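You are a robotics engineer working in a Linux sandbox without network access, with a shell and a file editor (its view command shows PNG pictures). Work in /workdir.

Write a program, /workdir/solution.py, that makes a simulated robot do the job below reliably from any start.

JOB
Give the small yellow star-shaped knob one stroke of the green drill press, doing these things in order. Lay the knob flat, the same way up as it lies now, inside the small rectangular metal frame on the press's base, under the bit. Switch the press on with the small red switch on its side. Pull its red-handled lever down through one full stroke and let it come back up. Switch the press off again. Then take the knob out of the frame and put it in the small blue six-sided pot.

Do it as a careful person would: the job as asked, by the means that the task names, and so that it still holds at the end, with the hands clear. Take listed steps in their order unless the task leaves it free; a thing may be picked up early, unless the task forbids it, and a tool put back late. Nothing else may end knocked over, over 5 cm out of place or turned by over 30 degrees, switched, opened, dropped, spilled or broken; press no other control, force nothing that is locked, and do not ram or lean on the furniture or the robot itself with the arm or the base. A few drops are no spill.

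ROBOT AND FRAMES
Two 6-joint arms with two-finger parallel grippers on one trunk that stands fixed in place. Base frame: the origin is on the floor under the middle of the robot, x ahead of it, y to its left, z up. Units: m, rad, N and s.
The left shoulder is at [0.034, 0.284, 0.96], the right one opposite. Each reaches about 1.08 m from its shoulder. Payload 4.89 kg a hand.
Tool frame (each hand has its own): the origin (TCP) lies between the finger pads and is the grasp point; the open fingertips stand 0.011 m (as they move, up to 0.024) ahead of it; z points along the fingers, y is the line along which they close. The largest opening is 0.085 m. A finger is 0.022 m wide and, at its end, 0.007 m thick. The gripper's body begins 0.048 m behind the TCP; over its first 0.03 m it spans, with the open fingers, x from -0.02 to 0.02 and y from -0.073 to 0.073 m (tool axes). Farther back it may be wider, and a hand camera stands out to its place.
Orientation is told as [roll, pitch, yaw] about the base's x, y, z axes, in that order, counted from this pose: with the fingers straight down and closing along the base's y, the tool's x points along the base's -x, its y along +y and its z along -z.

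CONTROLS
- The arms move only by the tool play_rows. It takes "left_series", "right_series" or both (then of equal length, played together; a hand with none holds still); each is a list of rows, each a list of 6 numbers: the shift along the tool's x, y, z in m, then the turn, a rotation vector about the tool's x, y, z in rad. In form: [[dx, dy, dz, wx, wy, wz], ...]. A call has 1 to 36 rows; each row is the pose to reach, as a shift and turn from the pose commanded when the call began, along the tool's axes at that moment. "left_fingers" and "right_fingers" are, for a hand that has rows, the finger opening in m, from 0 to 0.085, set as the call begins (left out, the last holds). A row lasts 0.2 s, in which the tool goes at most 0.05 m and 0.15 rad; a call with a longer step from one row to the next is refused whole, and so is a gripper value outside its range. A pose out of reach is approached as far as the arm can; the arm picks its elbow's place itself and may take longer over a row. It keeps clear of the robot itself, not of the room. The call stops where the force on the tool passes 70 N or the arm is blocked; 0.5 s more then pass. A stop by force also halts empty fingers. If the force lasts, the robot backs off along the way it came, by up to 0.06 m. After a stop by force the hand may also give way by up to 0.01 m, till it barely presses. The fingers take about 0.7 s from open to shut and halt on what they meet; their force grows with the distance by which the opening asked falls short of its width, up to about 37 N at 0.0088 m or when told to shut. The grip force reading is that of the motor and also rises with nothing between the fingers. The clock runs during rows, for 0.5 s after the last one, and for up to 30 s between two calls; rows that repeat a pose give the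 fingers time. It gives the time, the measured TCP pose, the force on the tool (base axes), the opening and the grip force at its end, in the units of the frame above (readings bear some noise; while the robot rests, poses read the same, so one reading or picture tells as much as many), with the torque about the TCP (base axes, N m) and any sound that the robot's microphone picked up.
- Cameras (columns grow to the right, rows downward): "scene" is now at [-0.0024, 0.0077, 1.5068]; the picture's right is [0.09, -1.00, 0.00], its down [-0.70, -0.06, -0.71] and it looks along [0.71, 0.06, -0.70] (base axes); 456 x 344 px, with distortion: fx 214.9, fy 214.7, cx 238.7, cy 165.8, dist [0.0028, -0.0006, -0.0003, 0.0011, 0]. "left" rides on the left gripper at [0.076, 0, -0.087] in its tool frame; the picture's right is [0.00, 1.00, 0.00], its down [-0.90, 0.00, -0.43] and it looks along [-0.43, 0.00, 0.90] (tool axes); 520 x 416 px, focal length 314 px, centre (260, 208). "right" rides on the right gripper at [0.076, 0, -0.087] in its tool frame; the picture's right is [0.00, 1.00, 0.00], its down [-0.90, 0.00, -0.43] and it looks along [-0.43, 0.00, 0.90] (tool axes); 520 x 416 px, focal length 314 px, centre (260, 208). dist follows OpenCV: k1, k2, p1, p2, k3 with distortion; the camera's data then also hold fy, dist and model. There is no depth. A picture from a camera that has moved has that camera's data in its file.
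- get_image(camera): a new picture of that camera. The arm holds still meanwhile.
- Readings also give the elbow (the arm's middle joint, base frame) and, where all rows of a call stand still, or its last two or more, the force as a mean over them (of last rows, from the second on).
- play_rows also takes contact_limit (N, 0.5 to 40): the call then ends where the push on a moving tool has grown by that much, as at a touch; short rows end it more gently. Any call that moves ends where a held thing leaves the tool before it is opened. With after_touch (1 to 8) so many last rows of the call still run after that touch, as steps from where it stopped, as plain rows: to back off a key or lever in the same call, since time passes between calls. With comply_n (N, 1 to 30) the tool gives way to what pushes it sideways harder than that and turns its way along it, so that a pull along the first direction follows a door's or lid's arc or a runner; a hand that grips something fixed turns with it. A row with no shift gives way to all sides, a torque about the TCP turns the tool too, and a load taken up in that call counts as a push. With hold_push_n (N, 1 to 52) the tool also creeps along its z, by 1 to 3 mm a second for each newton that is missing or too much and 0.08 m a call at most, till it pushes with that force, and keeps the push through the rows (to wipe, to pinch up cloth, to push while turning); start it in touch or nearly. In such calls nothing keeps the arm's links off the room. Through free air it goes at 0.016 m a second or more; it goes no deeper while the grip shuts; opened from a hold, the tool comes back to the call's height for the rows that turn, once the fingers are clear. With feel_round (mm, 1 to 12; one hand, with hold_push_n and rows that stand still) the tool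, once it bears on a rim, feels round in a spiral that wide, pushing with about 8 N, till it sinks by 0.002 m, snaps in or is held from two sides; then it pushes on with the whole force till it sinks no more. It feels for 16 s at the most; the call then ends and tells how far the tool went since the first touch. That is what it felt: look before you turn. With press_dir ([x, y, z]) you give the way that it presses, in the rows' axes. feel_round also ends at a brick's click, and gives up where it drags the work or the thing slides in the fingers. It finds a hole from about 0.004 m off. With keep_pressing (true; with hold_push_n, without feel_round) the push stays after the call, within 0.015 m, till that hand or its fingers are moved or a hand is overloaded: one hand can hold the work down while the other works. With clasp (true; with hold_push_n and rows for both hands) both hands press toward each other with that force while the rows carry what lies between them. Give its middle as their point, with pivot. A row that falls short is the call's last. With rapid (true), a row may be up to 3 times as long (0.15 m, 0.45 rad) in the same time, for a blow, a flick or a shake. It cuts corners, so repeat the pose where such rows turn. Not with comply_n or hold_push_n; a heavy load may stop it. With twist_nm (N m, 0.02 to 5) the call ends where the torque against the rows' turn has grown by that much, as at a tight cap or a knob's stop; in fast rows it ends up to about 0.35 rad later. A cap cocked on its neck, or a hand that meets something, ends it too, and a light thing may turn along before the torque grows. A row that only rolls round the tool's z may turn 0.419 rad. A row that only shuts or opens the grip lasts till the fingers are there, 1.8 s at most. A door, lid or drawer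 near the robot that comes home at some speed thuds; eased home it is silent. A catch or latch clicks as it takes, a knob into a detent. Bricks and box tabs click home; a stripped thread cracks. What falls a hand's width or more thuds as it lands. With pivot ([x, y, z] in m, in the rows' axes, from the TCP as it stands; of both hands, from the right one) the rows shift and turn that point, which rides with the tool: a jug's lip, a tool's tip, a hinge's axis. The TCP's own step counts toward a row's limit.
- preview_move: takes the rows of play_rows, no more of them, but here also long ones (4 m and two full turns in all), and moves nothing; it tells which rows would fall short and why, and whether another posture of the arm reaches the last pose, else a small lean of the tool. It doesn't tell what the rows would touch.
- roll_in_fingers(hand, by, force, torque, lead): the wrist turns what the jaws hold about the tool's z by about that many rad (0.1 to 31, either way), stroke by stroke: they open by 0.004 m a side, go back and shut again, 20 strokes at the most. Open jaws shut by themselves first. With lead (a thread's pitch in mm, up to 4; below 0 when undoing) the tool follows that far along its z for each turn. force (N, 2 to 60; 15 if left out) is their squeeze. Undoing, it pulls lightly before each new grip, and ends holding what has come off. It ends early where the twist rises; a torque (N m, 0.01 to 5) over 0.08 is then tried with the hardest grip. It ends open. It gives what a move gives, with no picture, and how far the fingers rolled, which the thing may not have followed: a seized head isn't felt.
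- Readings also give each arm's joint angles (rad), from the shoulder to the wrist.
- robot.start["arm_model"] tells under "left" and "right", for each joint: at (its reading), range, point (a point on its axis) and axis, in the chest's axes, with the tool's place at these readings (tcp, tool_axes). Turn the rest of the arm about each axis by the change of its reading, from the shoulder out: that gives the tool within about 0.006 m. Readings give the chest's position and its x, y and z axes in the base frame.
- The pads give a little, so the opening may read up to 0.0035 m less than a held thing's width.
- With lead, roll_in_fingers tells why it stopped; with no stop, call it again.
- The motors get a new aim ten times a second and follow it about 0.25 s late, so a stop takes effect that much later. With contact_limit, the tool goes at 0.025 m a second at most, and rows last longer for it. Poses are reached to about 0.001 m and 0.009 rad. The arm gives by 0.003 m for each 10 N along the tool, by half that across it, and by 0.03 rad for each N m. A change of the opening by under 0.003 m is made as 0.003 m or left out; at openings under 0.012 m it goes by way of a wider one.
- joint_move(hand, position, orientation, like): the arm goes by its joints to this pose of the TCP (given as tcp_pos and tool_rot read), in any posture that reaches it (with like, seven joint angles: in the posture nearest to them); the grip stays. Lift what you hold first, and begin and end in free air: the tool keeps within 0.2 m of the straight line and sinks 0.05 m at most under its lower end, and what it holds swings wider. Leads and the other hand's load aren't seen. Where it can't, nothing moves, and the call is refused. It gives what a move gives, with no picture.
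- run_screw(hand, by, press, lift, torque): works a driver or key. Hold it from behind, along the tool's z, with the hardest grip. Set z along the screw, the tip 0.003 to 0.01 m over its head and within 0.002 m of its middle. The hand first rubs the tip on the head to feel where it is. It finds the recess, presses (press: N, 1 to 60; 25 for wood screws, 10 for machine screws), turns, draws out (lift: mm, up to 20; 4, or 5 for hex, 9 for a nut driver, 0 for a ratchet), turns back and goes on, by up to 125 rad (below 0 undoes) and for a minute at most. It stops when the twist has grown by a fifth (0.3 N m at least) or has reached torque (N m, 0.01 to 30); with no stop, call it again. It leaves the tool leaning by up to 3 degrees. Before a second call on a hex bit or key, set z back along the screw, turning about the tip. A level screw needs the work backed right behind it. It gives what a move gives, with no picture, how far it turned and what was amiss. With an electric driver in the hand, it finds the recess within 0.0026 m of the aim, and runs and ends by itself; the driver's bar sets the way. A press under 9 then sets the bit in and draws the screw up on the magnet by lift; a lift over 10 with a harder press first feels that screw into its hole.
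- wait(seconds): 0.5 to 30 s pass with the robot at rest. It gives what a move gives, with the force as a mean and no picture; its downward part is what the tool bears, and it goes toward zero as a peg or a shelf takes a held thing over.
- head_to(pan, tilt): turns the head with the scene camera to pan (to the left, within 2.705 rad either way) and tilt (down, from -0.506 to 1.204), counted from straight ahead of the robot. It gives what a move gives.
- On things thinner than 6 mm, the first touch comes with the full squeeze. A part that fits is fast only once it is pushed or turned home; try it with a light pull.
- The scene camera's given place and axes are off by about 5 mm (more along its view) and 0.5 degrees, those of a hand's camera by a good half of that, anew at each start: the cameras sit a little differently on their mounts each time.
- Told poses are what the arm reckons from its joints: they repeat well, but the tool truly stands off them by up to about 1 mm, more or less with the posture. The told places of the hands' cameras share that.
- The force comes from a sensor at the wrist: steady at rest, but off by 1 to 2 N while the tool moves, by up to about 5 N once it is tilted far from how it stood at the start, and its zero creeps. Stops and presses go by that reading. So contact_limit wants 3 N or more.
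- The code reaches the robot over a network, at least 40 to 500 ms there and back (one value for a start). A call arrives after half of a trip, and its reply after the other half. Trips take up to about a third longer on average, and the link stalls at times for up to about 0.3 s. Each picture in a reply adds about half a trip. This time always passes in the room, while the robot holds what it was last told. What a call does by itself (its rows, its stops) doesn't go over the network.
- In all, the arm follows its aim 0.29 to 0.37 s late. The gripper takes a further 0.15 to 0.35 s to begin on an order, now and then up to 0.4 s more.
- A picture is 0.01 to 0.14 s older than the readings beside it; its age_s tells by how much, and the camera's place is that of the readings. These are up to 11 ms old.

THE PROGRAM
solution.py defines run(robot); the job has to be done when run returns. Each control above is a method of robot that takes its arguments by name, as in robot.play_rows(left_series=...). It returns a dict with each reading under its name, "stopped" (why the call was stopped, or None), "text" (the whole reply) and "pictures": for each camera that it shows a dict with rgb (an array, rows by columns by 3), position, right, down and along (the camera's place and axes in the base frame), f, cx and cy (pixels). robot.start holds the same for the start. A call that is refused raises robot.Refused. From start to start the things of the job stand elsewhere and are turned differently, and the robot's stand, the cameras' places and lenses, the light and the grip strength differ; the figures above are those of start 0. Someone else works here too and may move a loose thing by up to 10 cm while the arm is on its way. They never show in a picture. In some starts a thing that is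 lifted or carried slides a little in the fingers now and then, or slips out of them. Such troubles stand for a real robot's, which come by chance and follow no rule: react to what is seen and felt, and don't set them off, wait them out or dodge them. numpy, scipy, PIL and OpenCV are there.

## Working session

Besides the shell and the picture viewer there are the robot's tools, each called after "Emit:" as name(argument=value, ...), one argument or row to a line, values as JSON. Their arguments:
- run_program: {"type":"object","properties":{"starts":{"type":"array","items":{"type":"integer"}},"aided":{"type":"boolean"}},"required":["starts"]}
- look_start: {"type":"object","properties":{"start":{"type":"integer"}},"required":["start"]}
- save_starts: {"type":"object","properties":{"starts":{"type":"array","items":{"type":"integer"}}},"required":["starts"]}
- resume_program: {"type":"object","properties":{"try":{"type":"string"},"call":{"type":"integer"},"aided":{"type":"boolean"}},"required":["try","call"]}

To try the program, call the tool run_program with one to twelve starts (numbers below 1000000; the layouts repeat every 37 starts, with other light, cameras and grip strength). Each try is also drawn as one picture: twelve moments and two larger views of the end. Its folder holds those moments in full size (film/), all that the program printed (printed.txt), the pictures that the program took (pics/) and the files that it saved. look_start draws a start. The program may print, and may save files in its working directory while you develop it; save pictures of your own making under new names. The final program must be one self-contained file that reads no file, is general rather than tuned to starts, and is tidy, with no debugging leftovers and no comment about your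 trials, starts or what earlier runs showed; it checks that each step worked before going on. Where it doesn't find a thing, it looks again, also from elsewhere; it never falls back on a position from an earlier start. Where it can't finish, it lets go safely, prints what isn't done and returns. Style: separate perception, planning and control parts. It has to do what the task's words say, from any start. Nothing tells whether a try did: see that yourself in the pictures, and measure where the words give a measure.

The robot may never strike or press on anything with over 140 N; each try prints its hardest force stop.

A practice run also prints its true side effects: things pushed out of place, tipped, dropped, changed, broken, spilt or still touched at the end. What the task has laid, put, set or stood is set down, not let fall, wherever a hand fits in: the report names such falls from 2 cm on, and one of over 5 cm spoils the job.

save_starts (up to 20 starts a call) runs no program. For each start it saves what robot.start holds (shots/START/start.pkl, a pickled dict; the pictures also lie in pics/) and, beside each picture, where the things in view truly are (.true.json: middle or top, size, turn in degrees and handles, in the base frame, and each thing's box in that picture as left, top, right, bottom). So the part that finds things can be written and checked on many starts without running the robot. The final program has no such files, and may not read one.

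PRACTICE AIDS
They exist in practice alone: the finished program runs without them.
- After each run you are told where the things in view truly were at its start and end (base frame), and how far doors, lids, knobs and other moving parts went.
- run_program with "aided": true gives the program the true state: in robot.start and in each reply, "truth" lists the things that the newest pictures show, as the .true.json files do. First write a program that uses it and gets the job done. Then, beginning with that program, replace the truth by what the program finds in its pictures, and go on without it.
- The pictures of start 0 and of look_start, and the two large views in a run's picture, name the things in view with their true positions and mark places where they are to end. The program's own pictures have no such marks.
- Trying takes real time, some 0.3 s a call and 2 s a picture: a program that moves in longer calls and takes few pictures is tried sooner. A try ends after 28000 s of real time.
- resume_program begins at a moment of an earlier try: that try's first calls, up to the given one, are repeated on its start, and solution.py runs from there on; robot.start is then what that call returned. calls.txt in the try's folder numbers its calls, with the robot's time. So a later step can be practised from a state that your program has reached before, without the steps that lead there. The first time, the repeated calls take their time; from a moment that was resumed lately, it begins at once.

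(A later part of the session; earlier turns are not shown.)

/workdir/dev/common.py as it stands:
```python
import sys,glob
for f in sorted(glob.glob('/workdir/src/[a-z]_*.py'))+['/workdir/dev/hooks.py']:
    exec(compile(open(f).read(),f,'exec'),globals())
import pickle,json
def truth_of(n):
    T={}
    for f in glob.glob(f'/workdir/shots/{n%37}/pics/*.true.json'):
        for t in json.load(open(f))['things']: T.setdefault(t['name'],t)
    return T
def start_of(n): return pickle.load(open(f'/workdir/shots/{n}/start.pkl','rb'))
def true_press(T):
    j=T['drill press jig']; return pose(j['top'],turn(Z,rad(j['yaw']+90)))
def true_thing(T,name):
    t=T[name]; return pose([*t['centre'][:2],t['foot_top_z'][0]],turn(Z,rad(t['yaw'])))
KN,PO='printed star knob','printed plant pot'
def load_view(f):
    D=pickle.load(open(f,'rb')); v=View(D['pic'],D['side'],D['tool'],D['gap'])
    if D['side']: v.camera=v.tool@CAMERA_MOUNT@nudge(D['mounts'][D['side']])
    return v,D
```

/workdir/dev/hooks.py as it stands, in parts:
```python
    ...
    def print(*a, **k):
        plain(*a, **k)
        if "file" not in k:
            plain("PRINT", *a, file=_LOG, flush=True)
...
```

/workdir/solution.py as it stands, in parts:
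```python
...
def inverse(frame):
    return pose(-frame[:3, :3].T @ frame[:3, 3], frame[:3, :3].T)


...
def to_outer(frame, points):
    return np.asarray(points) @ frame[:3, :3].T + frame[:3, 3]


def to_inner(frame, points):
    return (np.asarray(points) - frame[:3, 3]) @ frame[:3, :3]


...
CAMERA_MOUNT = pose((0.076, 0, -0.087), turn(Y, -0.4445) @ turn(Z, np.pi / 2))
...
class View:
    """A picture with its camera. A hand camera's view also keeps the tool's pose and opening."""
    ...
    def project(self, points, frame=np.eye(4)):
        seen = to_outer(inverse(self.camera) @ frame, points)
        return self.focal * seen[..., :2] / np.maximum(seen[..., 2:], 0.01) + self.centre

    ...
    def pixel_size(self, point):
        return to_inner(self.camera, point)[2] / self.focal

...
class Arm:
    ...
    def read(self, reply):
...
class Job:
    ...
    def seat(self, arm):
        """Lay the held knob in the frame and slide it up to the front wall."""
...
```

Emit:
run_program(
  starts=[370026,385530,401034,416538,432042,447546,463050,478554,494058,509562,525066,540549],
)

```text
start 370026: the program ran to its end; ended at 214 s after 84 calls; force stops 0; side effects: none; picture: runs/031_start370026/film.png
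truly, at the start (base frame, m): printed star knob middle [0.633, -0.011, 0.752], turned 1.0 degrees; drill press jig top [0.682, 0.074, 0.76], turned -45.0 degrees; drill press power switch middle [0.713, 0.159, 0.935], slid to 0.0 (shut 0.0, open 0.014); drill press lever middle [0.711, 0.033, 1.029], turned to -0.0 degrees (shut 0.0, open 78.0); printed plant pot middle [0.527, 0.05, 0.768], turned 49.0 degrees; drill press ram middle [0.683, 0.075, 0.943], slid to -0.0 (shut 0.0, open 0.055)
truly, at the end (base frame, m): printed star knob middle [0.528, 0.051, 0.756], turned 33.0 degrees; drill press jig top [0.682, 0.074, 0.76], turned -45.0 degrees; drill press power switch middle [0.713, 0.159, 0.935], slid to -0.0 (shut 0.0, open 0.014); drill press lever middle [0.711, 0.033, 1.029], turned to -0.0 degrees (shut 0.0, open 78.0); printed plant pot middle [0.527, 0.051, 0.768], turned 49.0 degrees; filament spool middle [0.282, 0.962, 0.71], turned -39.0 degrees; filament spool middle [0.351, 0.893, 0.71], turned -83.0 degrees
truly, parts that move: drill press power switch slides from 0 (shut) to 14 (open) mm: 0 at the start, 0 to 14 on the way, -0 at the end; drill press lever turns from 0 (shut) to 78 (open) degrees: -0 at the start, -0 to 76.6 on the way, -0 at the end; drill press ram slides from 0 (shut) to 55 (open) mm: -0 at the start, -0 to 53.5 on the way, -0 at the end; red model car front wheels turns from 0 (shut) to 360 (open) degrees: -0 at the start, -0 to -0 on the way, -0 at the end; drill press chuck turns from 0 (shut) to 360 (open) degrees: 0 at the start, 0 to 152988 on the way, 152988 at the end; disc sander disc turns from 0 (shut) to 360 (open) degrees: 0 at the start, 0 to 0 on the way, 0 at the end; red model car rear wheels turns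 from 0 (shut) to 360 (open) degrees: -0 at the start, -0 to -0 on the way, -0 at the end
The job is done.

start 385530: the program ran to its end; ended at 214 s after 83 calls; force stops 0; side effects: none; picture: runs/031_start385530/film.png
truly, at the start (base frame, m): printed star knob middle [0.662, -0.648, 0.752], turned 169.0 degrees; drill press jig top [0.535, -0.43, 0.76], turned -90.0 degrees; drill press power switch middle [0.617, -0.391, 0.935], slid to 0.0 (shut 0.0, open 0.014); drill press lever middle [0.526, -0.479, 1.029], turned to -0.0 degrees (shut 0.0, open 78.0); printed plant pot middle [0.399, -0.48, 0.768], turned 22.0 degrees; drill press ram middle [0.537, -0.43, 0.943], slid to -0.0 (shut 0.0, open 0.055)
truly, at the end (base frame, m): printed star knob middle [0.4, -0.478, 0.756], turned -130.0 degrees; drill press jig top [0.535, -0.43, 0.76], turned -90.0 degrees; drill press power switch middle [0.617, -0.391, 0.935], slid to -0.0 (shut 0.0, open 0.014); drill press lever middle [0.526, -0.479, 1.029], turned to -0.0 degrees (shut 0.0, open 78.0); printed plant pot middle [0.4, -0.479, 0.768], turned 20.0 degrees
truly, parts that move: drill press power switch slides from 0 (shut) to 14 (open) mm: 0 at the start, 0 to 14 on the way, -0 at the end; drill press lever turns from 0 (shut) to 78 (open) degrees: -0 at the start, -0 to 76.5 on the way, -0 at the end; drill press ram slides from 0 (shut) to 55 (open) mm: -0 at the start, -0 to 53.4 on the way, -0 at the end; drill press chuck turns from 0 (shut) to 360 (open) degrees: 0 at the start, 0 to 146825 on the way, 146825 at the end; disc sander disc turns from 0 (shut) to 360 (open) degrees: 0 at the start, 0 to 0 on the way, 0 at the end
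The job is done.

start 401034: the program ran to its end; ended at 224 s after 77 calls; force stops 0; side effects: none; picture: runs/031_start401034/film.png
truly, at the start (base frame, m): printed star knob middle [0.741, -0.038, 0.752], turned -159.0 degrees; drill press jig top [0.835, -0.13, 0.76], turned -90.0 degrees; drill press power switch middle [0.917, -0.091, 0.935], slid to 0.0 (shut 0.0, open 0.014); drill press lever middle [0.826, -0.179, 1.029], turned to -0.0 degrees (shut 0.0, open 78.0); printed plant pot middle [0.766, 0.069, 0.768], turned -101.0 degrees
truly, at the end (base frame, m): printed star knob middle [0.766, 0.069, 0.756], turned -142.0 degrees; drill press jig top [0.835, -0.13, 0.76], turned -90.0 degrees; drill press power switch middle [0.917, -0.091, 0.935], slid to -0.0 (shut 0.0, open 0.014); drill press lever middle [0.826, -0.179, 1.029], turned to -0.0 degrees (shut 0.0, open 78.0); printed plant pot middle [0.766, 0.069, 0.768], turned -100.0 degrees
truly, parts that move: drill press power switch slides from 0 (shut) to 14 (open) mm: 0 at the start, 0 to 14 on the way, -0 at the end; drill press lever turns from 0 (shut) to 78 (open) degrees: -0 at the start, -0 to 76.6 on the way, -0 at the end; drill press ram slides from 0 (shut) to 55 (open) mm: -0 at the start, -0 to 53.5 on the way, -0 at the end; drill press chuck turns from 0 (shut) to 360 (open) degrees: 0 at the start, 0 to 147572 on the way, 147572 at the end; disc sander disc turns from 0 (shut) to 360 (open) degrees: 0 at the start, 0 to 0 on the way, 0 at the end
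The job is done.

start 416538: the program ran to its end; ended at 223 s after 81 calls; force stops 0; side effects: none; picture: runs/031_start416538/film.png
truly, at the start (base frame, m): printed star knob middle [0.815, -0.02, 0.752], turned 103.0 degrees; drill press jig top [0.541, 0.074, 0.76], turned -45.0 degrees; drill press power switch middle [0.572, 0.159, 0.935], slid to 0.0 (shut 0.0, open 0.014); drill press lever middle [0.569, 0.033, 1.029], turned to -0.0 degrees (shut 0.0, open 78.0); printed plant pot middle [0.461, 0.178, 0.768], turned 111.0 degrees; drill press ram middle [0.542, 0.075, 0.943], slid to -0.0 (shut 0.0, open 0.055); drill press chuck middle [0.541, 0.074, 0.861], turned to 0.0 degrees (shut 0.0, open 360.0)
truly, at the end (base frame, m): printed star knob middle [0.46, 0.178, 0.756], turned 132.0 degrees; drill press jig top [0.541, 0.074, 0.76], turned -45.0 degrees; drill press power switch middle [0.572, 0.159, 0.935], slid to -0.0 (shut 0.0, open 0.014); drill press lever middle [0.569, 0.033, 1.029], turned to -0.0 degrees (shut 0.0, open 78.0); printed plant pot middle [0.461, 0.178, 0.768], turned 111.0 degrees; red model car front wheels middle [0.259, 0.8, 0.913], turned to -0.0 degrees (shut 0.0, open 360.0); model car middle [0.248, 0.841, 0.928], turned 105.0 degrees; filament spool middle [0.209, 0.893, 0.71], turned -83.0 degrees; filament spool middle [0.266, 0.836, 0.71], turned 43.0 degrees; filament spool middle [0.14, 0.962, 0.71], turned -39.0 degrees
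truly, parts that move: drill press power switch slides from 0 (shut) to 14 (open) mm: 0 at the start, 0 to 14 on the way, -0 at the end; drill press lever turns from 0 (shut) to 78 (open) degrees: -0 at the start, -0 to 76.5 on the way, -0 at the end; drill press ram slides from 0 (shut) to 55 (open) mm: -0 at the start, -0 to 53.4 on the way, -0 at the end; drill press chuck turns from 0 (shut) to 360 (open) degrees: 0 at the start, 0 to 146974 on the way, 146974 at the end; red model car front wheels turns from 0 (shut) to 360 (open) degrees: -0 at the start, -0 to -0 on the way, -0 at the end; blue model car rear wheels turns from 0 (shut) to 360 (open) degrees: -0 at the start, -0 to -0 on the way, -0 at the end; blue model car front wheels turns from 0 (shut) to 360 (open) degrees: -0 at the start, -0 to -0 on the way, -0 at the end; disc sander disc turns from 0 (shut) to 360 (open) degrees: 0 at the start, 0 to 0 on the way, 0 at the end
The job is done.

start 432042: the program ran to its end; ended at 207 s after 84 calls; force stops 0; side effects: none; picture: runs/031_start432042/film.png
truly, at the start (base frame, m): printed star knob middle [0.771, -0.022, 0.752], turned 162.0 degrees; drill press jig top [0.682, 0.074, 0.76], turned -45.0 degrees; drill press power switch middle [0.713, 0.159, 0.935], slid to 0.0 (shut 0.0, open 0.014); drill press lever middle [0.711, 0.033, 1.029], turned to -0.0 degrees (shut 0.0, open 78.0); printed plant pot middle [0.539, 0.201, 0.768], turned -14.0 degrees; drill press ram middle [0.683, 0.075, 0.943], slid to -0.0 (shut 0.0, open 0.055)
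truly, at the end (base frame, m): printed star knob middle [0.539, 0.2, 0.756], turned 158.0 degrees; drill press jig top [0.682, 0.074, 0.76], turned -45.0 degrees; drill press power switch middle [0.713, 0.159, 0.935], slid to -0.0 (shut 0.0, open 0.014); drill press lever middle [0.711, 0.033, 1.029], turned to -0.0 degrees (shut 0.0, open 78.0); printed plant pot middle [0.539, 0.201, 0.768], turned -14.0 degrees; camera lens middle [0.234, 0.997, 0.98], turned 45.0 degrees; red model car rear wheels middle [0.378, 0.883, 0.913], turned to -0.0 degrees (shut 0.0, open 360.0); model car middle [0.389, 0.841, 0.928], turned 105.0 degrees; filament spool middle [0.282, 0.962, 0.71], turned -39.0 degrees; filament spool middle [0.151, 1.092, 0.71], turned 86.0 degrees; filament spool middle [0.351, 0.893, 0.71], turned -83.0 degrees
truly, parts that move: drill press power switch slides from 0 (shut) to 14 (open) mm: 0 at the start, 0 to 14 on the way, -0 at the end; drill press lever turns from 0 (shut) to 78 (open) degrees: -0 at the start, -0 to 76.6 on the way, -0 at the end; drill press ram slides from 0 (shut) to 55 (open) mm: -0 at the start, -0 to 53.5 on the way, -0 at the end; red model car rear wheels turns from 0 (shut) to 360 (open) degrees: -0 at the start, -0 to -0 on the way, -0 at the end; red model car front wheels turns from 0 (shut) to 360 (open) degrees: -0 at the start, -0 to -0 on the way, -0 at the end; drill press chuck turns from 0 (shut) to 360 (open) degrees: 0 at the start, 0 to 149889 on the way, 149889 at the end; disc sander disc turns from 0 (shut) to 360 (open) degrees: 0 at the start, 0 to 0 on the way, 0 at the end
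The job is done.

start 447546: the program ran to its end; ended at 219 s after 85 calls; force stops 0; side effects: none; picture: runs/031_start447546/film.png
truly, at the start (base frame, m): printed star knob middle [0.973, -0.092, 0.752], turned 162.0 degrees; drill press jig top [0.753, 0.074, 0.76], turned -45.0 degrees; drill press power switch middle [0.784, 0.159, 0.935], slid to 0.0 (shut 0.0, open 0.014); drill press lever middle [0.781, 0.033, 1.029], turned to -0.0 degrees (shut 0.0, open 78.0); printed plant pot middle [0.669, 0.256, 0.768], turned 42.0 degrees
truly, at the end (base frame, m): printed star knob middle [0.671, 0.256, 0.756], turned -164.0 degrees; drill press jig top [0.753, 0.074, 0.76], turned -45.0 degrees; drill press power switch middle [0.784, 0.159, 0.935], slid to -0.0 (shut 0.0, open 0.014); drill press lever middle [0.781, 0.033, 1.029], turned to -0.0 degrees (shut 0.0, open 78.0); printed plant pot middle [0.671, 0.255, 0.768], turned 38.0 degrees; filament spool middle [0.222, 1.092, 0.71], turned 86.0 degrees; filament spool middle [0.352, 0.962, 0.71], turned -39.0 degrees
truly, parts that move: drill press power switch slides from 0 (shut) to 14 (open) mm: 0 at the start, 0 to 14 on the way, -0 at the end; drill press lever turns from 0 (shut) to 78 (open) degrees: -0 at the start, -0 to 76.6 on the way, -0 at the end; red model car rear wheels turns from 0 (shut) to 360 (open) degrees: -0 at the start, -0 to -0 on the way, -0 at the end; red model car front wheels turns from 0 (shut) to 360 (open) degrees: -0 at the start, -0 to -0 on the way, -0 at the end; drill press chuck turns from 0 (shut) to 360 (open) degrees: 0 at the start, 0 to 147756 on the way, 147756 at the end; drill press ram slides from 0 (shut) to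 55 (open) mm: -0 at the start, -0 to 53.5 on the way, -0 at the end; disc sander disc turns from 0 (shut) to 360 (open) degrees: 0 at the start, 0 to 0 on the way, 0 at the end; blue model car front wheels turns from 0 (shut) to 360 (open) degrees: -0 at the start, -0 to -0 on the way, -0 at the end
The job is done.

start 463050: the program ran to its end; ended at 212 s after 82 calls; force stops 0; side effects: none; picture: runs/031_start463050/film.png
truly, at the start (base frame, m): printed star knob middle [0.779, -0.243, 0.752], turned 54.0 degrees; drill press jig top [0.682, 0.074, 0.76], turned -45.0 degrees; drill press power switch middle [0.713, 0.159, 0.935], slid to 0.0 (shut 0.0, open 0.014); drill press lever middle [0.711, 0.033, 1.029], turned to -0.0 degrees (shut 0.0, open 78.0); printed plant pot middle [0.594, 0.143, 0.768], turned -58.0 degrees
truly, at the end (base frame, m): printed star knob middle [0.594, 0.142, 0.756], turned 66.0 degrees; drill press jig top [0.682, 0.074, 0.76], turned -45.0 degrees; drill press power switch middle [0.713, 0.159, 0.935], slid to -0.0 (shut 0.0, open 0.014); drill press lever middle [0.711, 0.033, 1.029], turned to -0.0 degrees (shut 0.0, open 78.0); printed plant pot middle [0.594, 0.142, 0.768], turned -58.0 degrees; filament spool middle [0.282, 0.962, 0.71], turned -39.0 degrees
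truly, parts that move: drill press power switch slides from 0 (shut) to 14 (open) mm: 0 at the start, 0 to 14 on the way, -0 at the end; drill press lever turns from 0 (shut) to 78 (open) degrees: -0 at the start, -0 to 76.6 on the way, -0 at the end; red model car front wheels turns from 0 (shut) to 360 (open) degrees: -0 at the start, -0 to -0 on the way, -0 at the end; drill press ram slides from 0 (shut) to 55 (open) mm: -0 at the start, -0 to 53.5 on the way, -0 at the end; drill press chuck turns from 0 (shut) to 360 (open) degrees: 0 at the start, 0 to 144068 on the way, 144068 at the end; disc sander disc turns from 0 (shut) to 360 (open) degrees: 0 at the start, 0 to 0 on the way, 0 at the end; disc sander power switch slides from 0 (shut) to 14 (open) mm: 0 at the start, 0 to 0 on the way, 0 at the end; red model car rear wheels turns from 0 (shut) to 360 (open) degrees: -0 at the start, -0 to -0 on the way, -0 at the end
The job is done.

start 478554: the program ran to its end; ended at 233 s after 88 calls; force stops 0; side effects: none; picture: runs/031_start478554/film.png
truly, at the start (base frame, m): printed star knob middle [0.821, -0.083, 0.752], turned 43.0 degrees; drill press jig top [0.682, 0.074, 0.76], turned -45.0 degrees; drill press power switch middle [0.713, 0.159, 0.935], slid to 0.0 (shut 0.0, open 0.014); drill press lever middle [0.711, 0.033, 1.029], turned to -0.0 degrees (shut 0.0, open 78.0); printed plant pot middle [0.601, 0.256, 0.768], turned 180.0 degrees; drill press ram middle [0.683, 0.075, 0.943], slid to -0.0 (shut 0.0, open 0.055)
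truly, at the end (base frame, m): printed star knob middle [0.602, 0.256, 0.756], turned 62.0 degrees; drill press jig top [0.682, 0.074, 0.76], turned -45.0 degrees; drill press power switch middle [0.713, 0.159, 0.935], slid to -0.0 (shut 0.0, open 0.014); drill press lever middle [0.711, 0.033, 1.029], turned to -0.0 degrees (shut 0.0, open 78.0); printed plant pot middle [0.601, 0.257, 0.768], turned -179.0 degrees
truly, parts that move: drill press power switch slides from 0 (shut) to 14 (open) mm: 0 at the start, 0 to 14 on the way, -0 at the end; drill press lever turns from 0 (shut) to 78 (open) degrees: -0 at the start, -0 to 76.6 on the way, -0 at the end; drill press ram slides from 0 (shut) to 55 (open) mm: -0 at the start, -0 to 53.5 on the way, -0 at the end; drill press chuck turns from 0 (shut) to 360 (open) degrees: 0 at the start, 0 to 155243 on the way, 155243 at the end; disc sander disc turns from 0 (shut) to 360 (open) degrees: 0 at the start, 0 to 0 on the way, 0 at the end; red model car rear wheels turns from 0 (shut) to 360 (open) degrees: -0 at the start, -0 to -0 on the way, -0 at the end; red model car front wheels turns from 0 (shut) to 360 (open) degrees: -0 at the start, -0 to -0 on the way, -0 at the end; blue model car front wheels turns from 0 (shut) to 360 (open) degrees: -0 at the start, -0 to -0 on the way, -0 at the end
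The job is done.

start 494058: the program ran to its end; ended at 229 s after 84 calls; force stops 0; side effects: none; picture: runs/031_start494058/film.png
truly, at the start (base frame, m): printed star knob middle [0.652, -0.675, 0.752], turned 73.0 degrees; drill press jig top [0.535, -0.43, 0.76], turned -90.0 degrees; drill press power switch middle [0.617, -0.391, 0.935], slid to 0.0 (shut 0.0, open 0.014); drill press lever middle [0.526, -0.479, 1.029], turned to -0.0 degrees (shut 0.0, open 78.0); printed plant pot middle [0.524, -0.274, 0.768], turned 74.0 degrees; drill press ram middle [0.537, -0.43, 0.943], slid to -0.0 (shut 0.0, open 0.055); drill press chuck middle [0.535, -0.43, 0.861], turned to 0.0 degrees (shut 0.0, open 360.0)
truly, at the end (base frame, m): printed star knob middle [0.523, -0.274, 0.756], turned 106.0 degrees; drill press jig top [0.535, -0.43, 0.76], turned -90.0 degrees; drill press power switch middle [0.617, -0.391, 0.935], slid to -0.0 (shut 0.0, open 0.014); drill press lever middle [0.526, -0.479, 1.029], turned to -0.0 degrees (shut 0.0, open 78.0); printed plant pot middle [0.524, -0.274, 0.768], turned 74.0 degrees
truly, parts that move: drill press power switch slides from 0 (shut) to 14 (open) mm: 0 at the start, 0 to 14 on the way, -0 at the end; drill press lever turns from 0 (shut) to 78 (open) degrees: -0 at the start, -0 to 76.6 on the way, -0 at the end; drill press ram slides from 0 (shut) to 55 (open) mm: -0 at the start, -0 to 53.5 on the way, -0 at the end; drill press chuck turns from 0 (shut) to 360 (open) degrees: 0 at the start, 0 to 146893 on the way, 146893 at the end; disc sander disc turns from 0 (shut) to 360 (open) degrees: 0 at the start, 0 to 0 on the way, 0 at the end
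The job is done.

start 509562: the program ran to its end; ended at 213 s after 85 calls; force stops 0; side effects: none; picture: runs/031_start509562/film.png
truly, at the start (base frame, m): printed star knob middle [0.705, -0.163, 0.752], turned 1.0 degrees; drill press jig top [0.635, -0.03, 0.76], turned -90.0 degrees; drill press power switch middle [0.717, 0.009, 0.935], slid to 0.0 (shut 0.0, open 0.014); drill press lever middle [0.626, -0.079, 1.029], turned to -0.0 degrees (shut 0.0, open 78.0); printed plant pot middle [0.618, 0.105, 0.768], turned -22.0 degrees; drill press ram middle [0.637, -0.03, 0.943], slid to -0.0 (shut 0.0, open 0.055)
truly, at the end (base frame, m): printed star knob middle [0.617, 0.105, 0.756], turned 32.0 degrees; drill press jig top [0.635, -0.03, 0.76], turned -90.0 degrees; drill press power switch middle [0.717, 0.009, 0.935], slid to -0.0 (shut 0.0, open 0.014); drill press lever middle [0.626, -0.079, 1.029], turned to -0.0 degrees (shut 0.0, open 78.0); printed plant pot middle [0.618, 0.105, 0.768], turned -22.0 degrees
truly, parts that move: drill press power switch slides from 0 (shut) to 14 (open) mm: 0 at the start, 0 to 14 on the way, -0 at the end; drill press lever turns from 0 (shut) to 78 (open) degrees: -0 at the start, -0 to 76.5 on the way, -0 at the end; drill press ram slides from 0 (shut) to 55 (open) mm: -0 at the start, -0 to 53.4 on the way, -0 at the end; drill press chuck turns from 0 (shut) to 360 (open) degrees: 0 at the start, 0 to 149227 on the way, 149227 at the end; disc sander disc turns from 0 (shut) to 360 (open) degrees: 0 at the start, 0 to 0 on the way, 0 at the end
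The job is done.

start 525066: the program ran to its end; ended at 234 s after 88 calls; force stops 0; side effects: none; picture: runs/031_start525066/film.png
truly, at the start (base frame, m): printed star knob middle [0.834, -0.069, 0.752], turned 23.0 degrees; drill press jig top [0.682, 0.074, 0.76], turned -45.0 degrees; drill press power switch middle [0.713, 0.159, 0.935], slid to 0.0 (shut 0.0, open 0.014); drill press lever middle [0.711, 0.033, 1.029], turned to -0.0 degrees (shut 0.0, open 78.0); printed plant pot middle [0.467, 0.105, 0.768], turned 157.0 degrees; drill press ram middle [0.683, 0.075, 0.943], slid to -0.0 (shut 0.0, open 0.055)
truly, at the end (base frame, m): printed star knob middle [0.468, 0.106, 0.756], turned 23.0 degrees; drill press jig top [0.682, 0.074, 0.76], turned -45.0 degrees; drill press power switch middle [0.713, 0.159, 0.935], slid to -0.0 (shut 0.0, open 0.014); drill press lever middle [0.711, 0.033, 1.029], turned to -0.0 degrees (shut 0.0, open 78.0); printed plant pot middle [0.467, 0.105, 0.768], turned 157.0 degrees; filament spool middle [0.282, 0.962, 0.71], turned -39.0 degrees
truly, parts that move: drill press power switch slides from 0 (shut) to 14 (open) mm: 0 at the start, 0 to 14 on the way, -0 at the end; drill press lever turns from 0 (shut) to 78 (open) degrees: -0 at the start, -0 to 76.5 on the way, -0 at the end; drill press ram slides from 0 (shut) to 55 (open) mm: -0 at the start, -0 to 53.4 on the way, -0 at the end; red model car front wheels turns from 0 (shut) to 360 (open) degrees: -0 at the start, -0 to -0 on the way, -0 at the end; drill press chuck turns from 0 (shut) to 360 (open) degrees: 0 at the start, 0 to 163967 on the way, 163967 at the end; disc sander disc turns from 0 (shut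) to 360 (open) degrees: 0 at the start, 0 to 0 on the way, 0 at the end; red model car rear wheels turns from 0 (shut) to 360 (open) degrees: -0 at the start, -0 to -0 on the way, -0 at the end
The job is done.

start 540549: the program ran to its end; ended at 271 s after 98 calls; force stops 0; side effects: none; picture: runs/031_start540549/film.png
truly, at the start (base frame, m): printed star knob middle [0.527, -0.141, 0.752], turned 54.0 degrees; drill press jig top [0.385, 0.02, 0.76], turned -90.0 degrees; drill press power switch middle [0.467, 0.059, 0.935], slid to 0.0 (shut 0.0, open 0.014); drill press lever middle [0.376, -0.029, 1.029], turned to -0.0 degrees (shut 0.0, open 78.0); printed plant pot middle [0.338, 0.124, 0.768], turned -180.0 degrees; drill press ram middle [0.387, 0.02, 0.943], slid to -0.0 (shut 0.0, open 0.055); drill press chuck middle [0.385, 0.02, 0.861], turned to 0.0 degrees (shut 0.0, open 360.0)
truly, at the end (base frame, m): printed star knob middle [0.338, 0.124, 0.756], turned -85.0 degrees; drill press jig top [0.385, 0.02, 0.76], turned -90.0 degrees; drill press power switch middle [0.467, 0.059, 0.935], slid to -0.0 (shut 0.0, open 0.014); drill press lever middle [0.376, -0.029, 1.029], turned to -0.0 degrees (shut 0.0, open 78.0); printed plant pot middle [0.338, 0.124, 0.768], turned -180.0 degrees; failed print middle [0.27, -0.82, 0.75], turned -40.0 degrees; failed print middle [0.27, -0.76, 0.75], turned -65.0 degrees; failed print middle [0.27, -0.7, 0.75], turned -90.0 degrees; plastic shredder crank middle [0.43, -0.93, 0.921], turned to 0.0 degrees (shut 0.0, open 360.0); plastic shredder flake drawer middle [0.426, -0.8, 0.766], slid to 0.0 (shut 0.0, open 0.085)
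truly, parts that move: drill press power switch slides from 0 (shut) to 14 (open) mm: 0 at the start, 0 to 14 on the way, -0 at the end; drill press lever turns from 0 (shut) to 78 (open) degrees: -0 at the start, -0 to 76.5 on the way, -0 at the end; drill press ram slides from 0 (shut) to 55 (open) mm: -0 at the start, -0 to 53.4 on the way, -0 at the end; drill press chuck turns from 0 (shut) to 360 (open) degrees: 0 at the start, 0 to 138525 on the way, 138525 at the end; disc sander disc turns from 0 (shut) to 360 (open) degrees: 0 at the start, 0 to 0 on the way, 0 at the end; plastic shredder crank turns from 0 (shut) to 360 (open) degrees: 0 at the start, 0 to 0 on the way, 0 at the end; plastic shredder flake drawer slides from 0 (shut) to 85 (open) mm: 0 at the start, 0 to 0 on the way, 0 at the end
The job is done.
```

```bash
cd /workdir/dev && cat > t_seatcheck.py <<'E'
from common import *
from PIL import Image, ImageDraw
import os
runs=sorted(glob.glob('/workdir/runs/029_*')+glob.glob('/workdir/runs/03[01]_*'))
S=170; im=Image.new('RGB',(8*S,8*S))
for i,d in enumerate(runs):
    n=int(d.split('start')[1]); T=truth_of(n); P=true_press(T); O=true_thing(T,PO)
    calls=[l.split() for l in open(d+'/calls.txt')]
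    fs=[f for f in sorted(glob.glob(d+'/pics/*.png')) if '000_' not in f and 'scene' not in f]
    def view(f):
        pic=json.load(open(f[:-4]+'.json')); pic['rgb']=np.array(Image.open(f).convert('RGB')); return View(pic)
    vs=[view(f) for f in fs]
    tools=[to_inner(P,(v.camera@inverse(CAMERA_MOUNT))[:3,3]) for v in vs]
    switch=[k for k,t in enumerate(tools) if np.linalg.norm(t-(0.075,0.08,0.2))<0.07]
    def crop(k,target,size):
        v=vs[k]; c=v.project(target); h=size/v.pixel_size(target)
        return Image.fromarray(v.rgb.astype(np.uint8)).crop((c[0]-h,c[1]-h,c[0]+h,c[1]+h)).resize((S,S),Image.BICUBIC)
    a=crop(switch[0]-1,to_outer(P,(-0.005,0,0.005)),0.045); ImageDraw.Draw(a).text((3,3),str(n),fill=(255,255,255))
    b=crop(len(vs)-1,to_outer(O,(0,0,0.02)),0.05).point(lambda x:255*(x/255)**0.6)
    im.paste(a,((i%4)*2*S,(i//4)*S)); im.paste(b,((i%4)*2*S+S,(i//4)*S))
    assert open(d+'/solution.py').read()==open('/workdir/solution.py').read()
    p=open(d+'/printed.txt').read().strip()
    if p!='The job is done.': print(n,p)
im.save('/tmp/seat.png'); print(len(runs),'tries, all with the present solution.py')
E
python t_seatcheck.py; cd /workdir; cp solution.py /tmp/final_candidate_2.py; grep -nE "debug|open\(|pickle|truth|TODO|trial|start [0-9]|earlier run" solution.py; awk 'length>120' solution.py | wc -l; python -m pyflakes solution.py 2>&1 | head; python -c "import solution; print('imports')"
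```

```text
32 tries, all with the present solution.py
0
python3.13: No module named pyflakes
imports
```

View /tmp/seat.png

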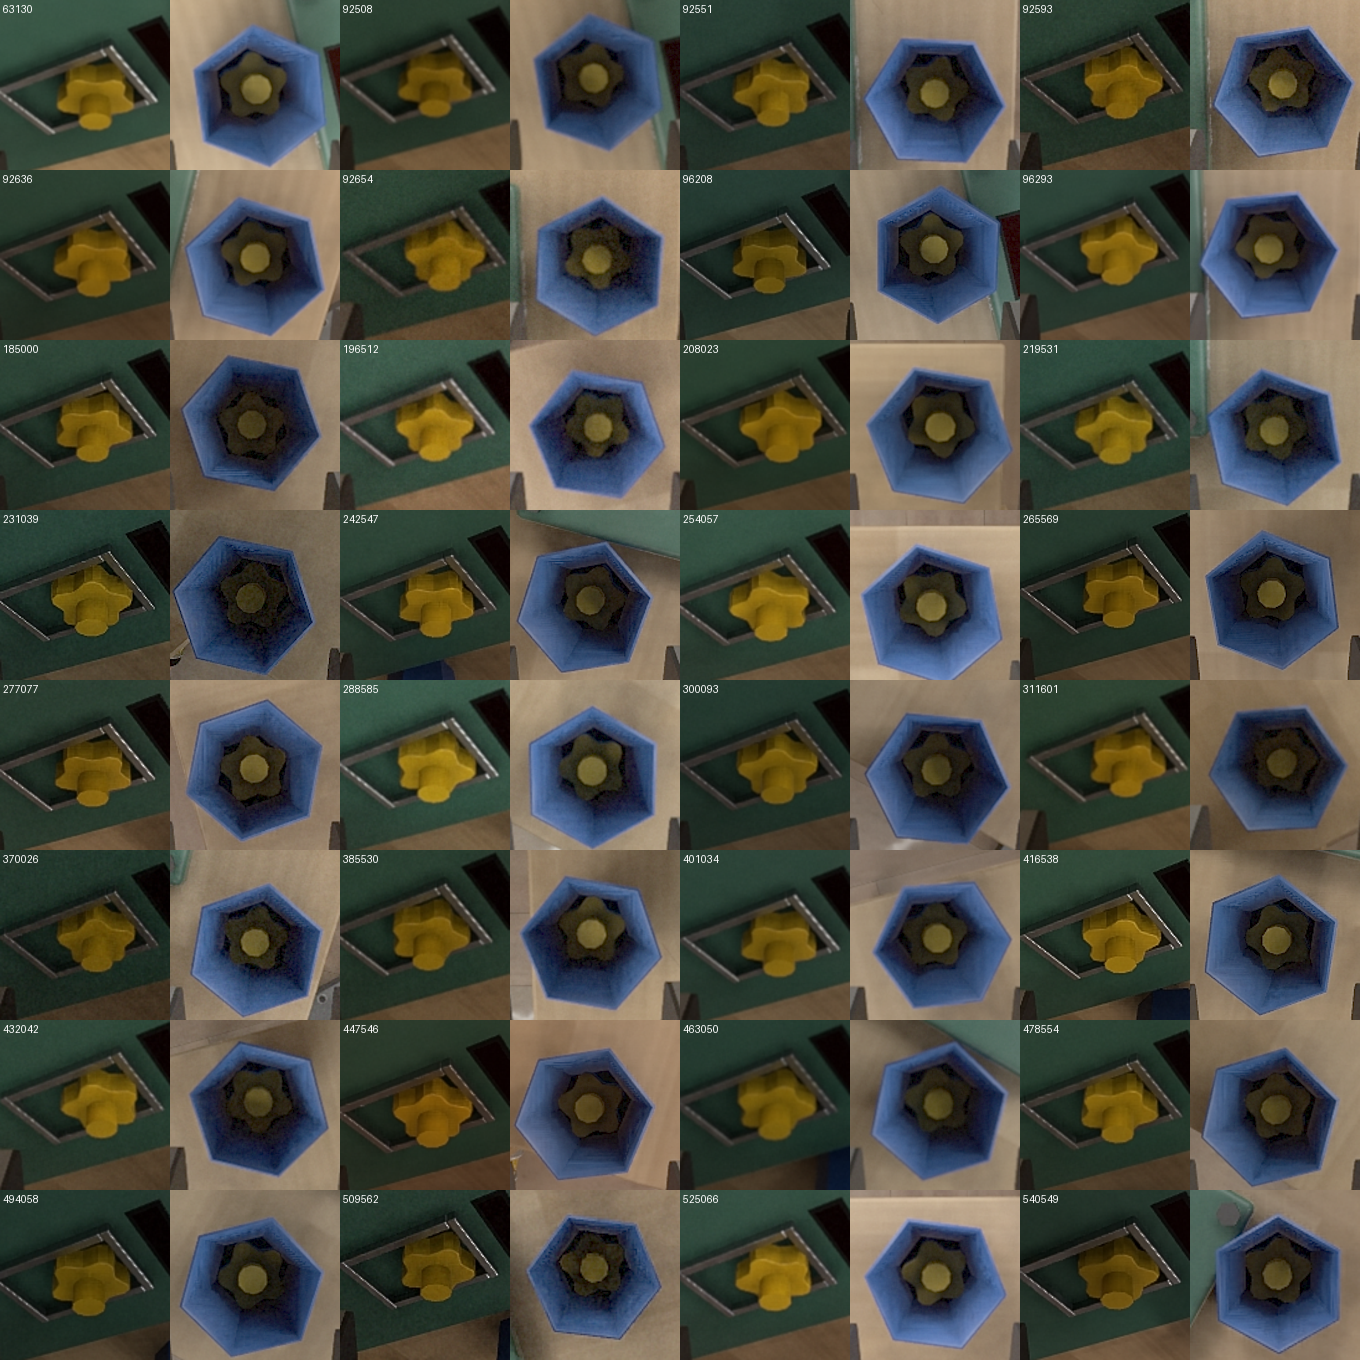

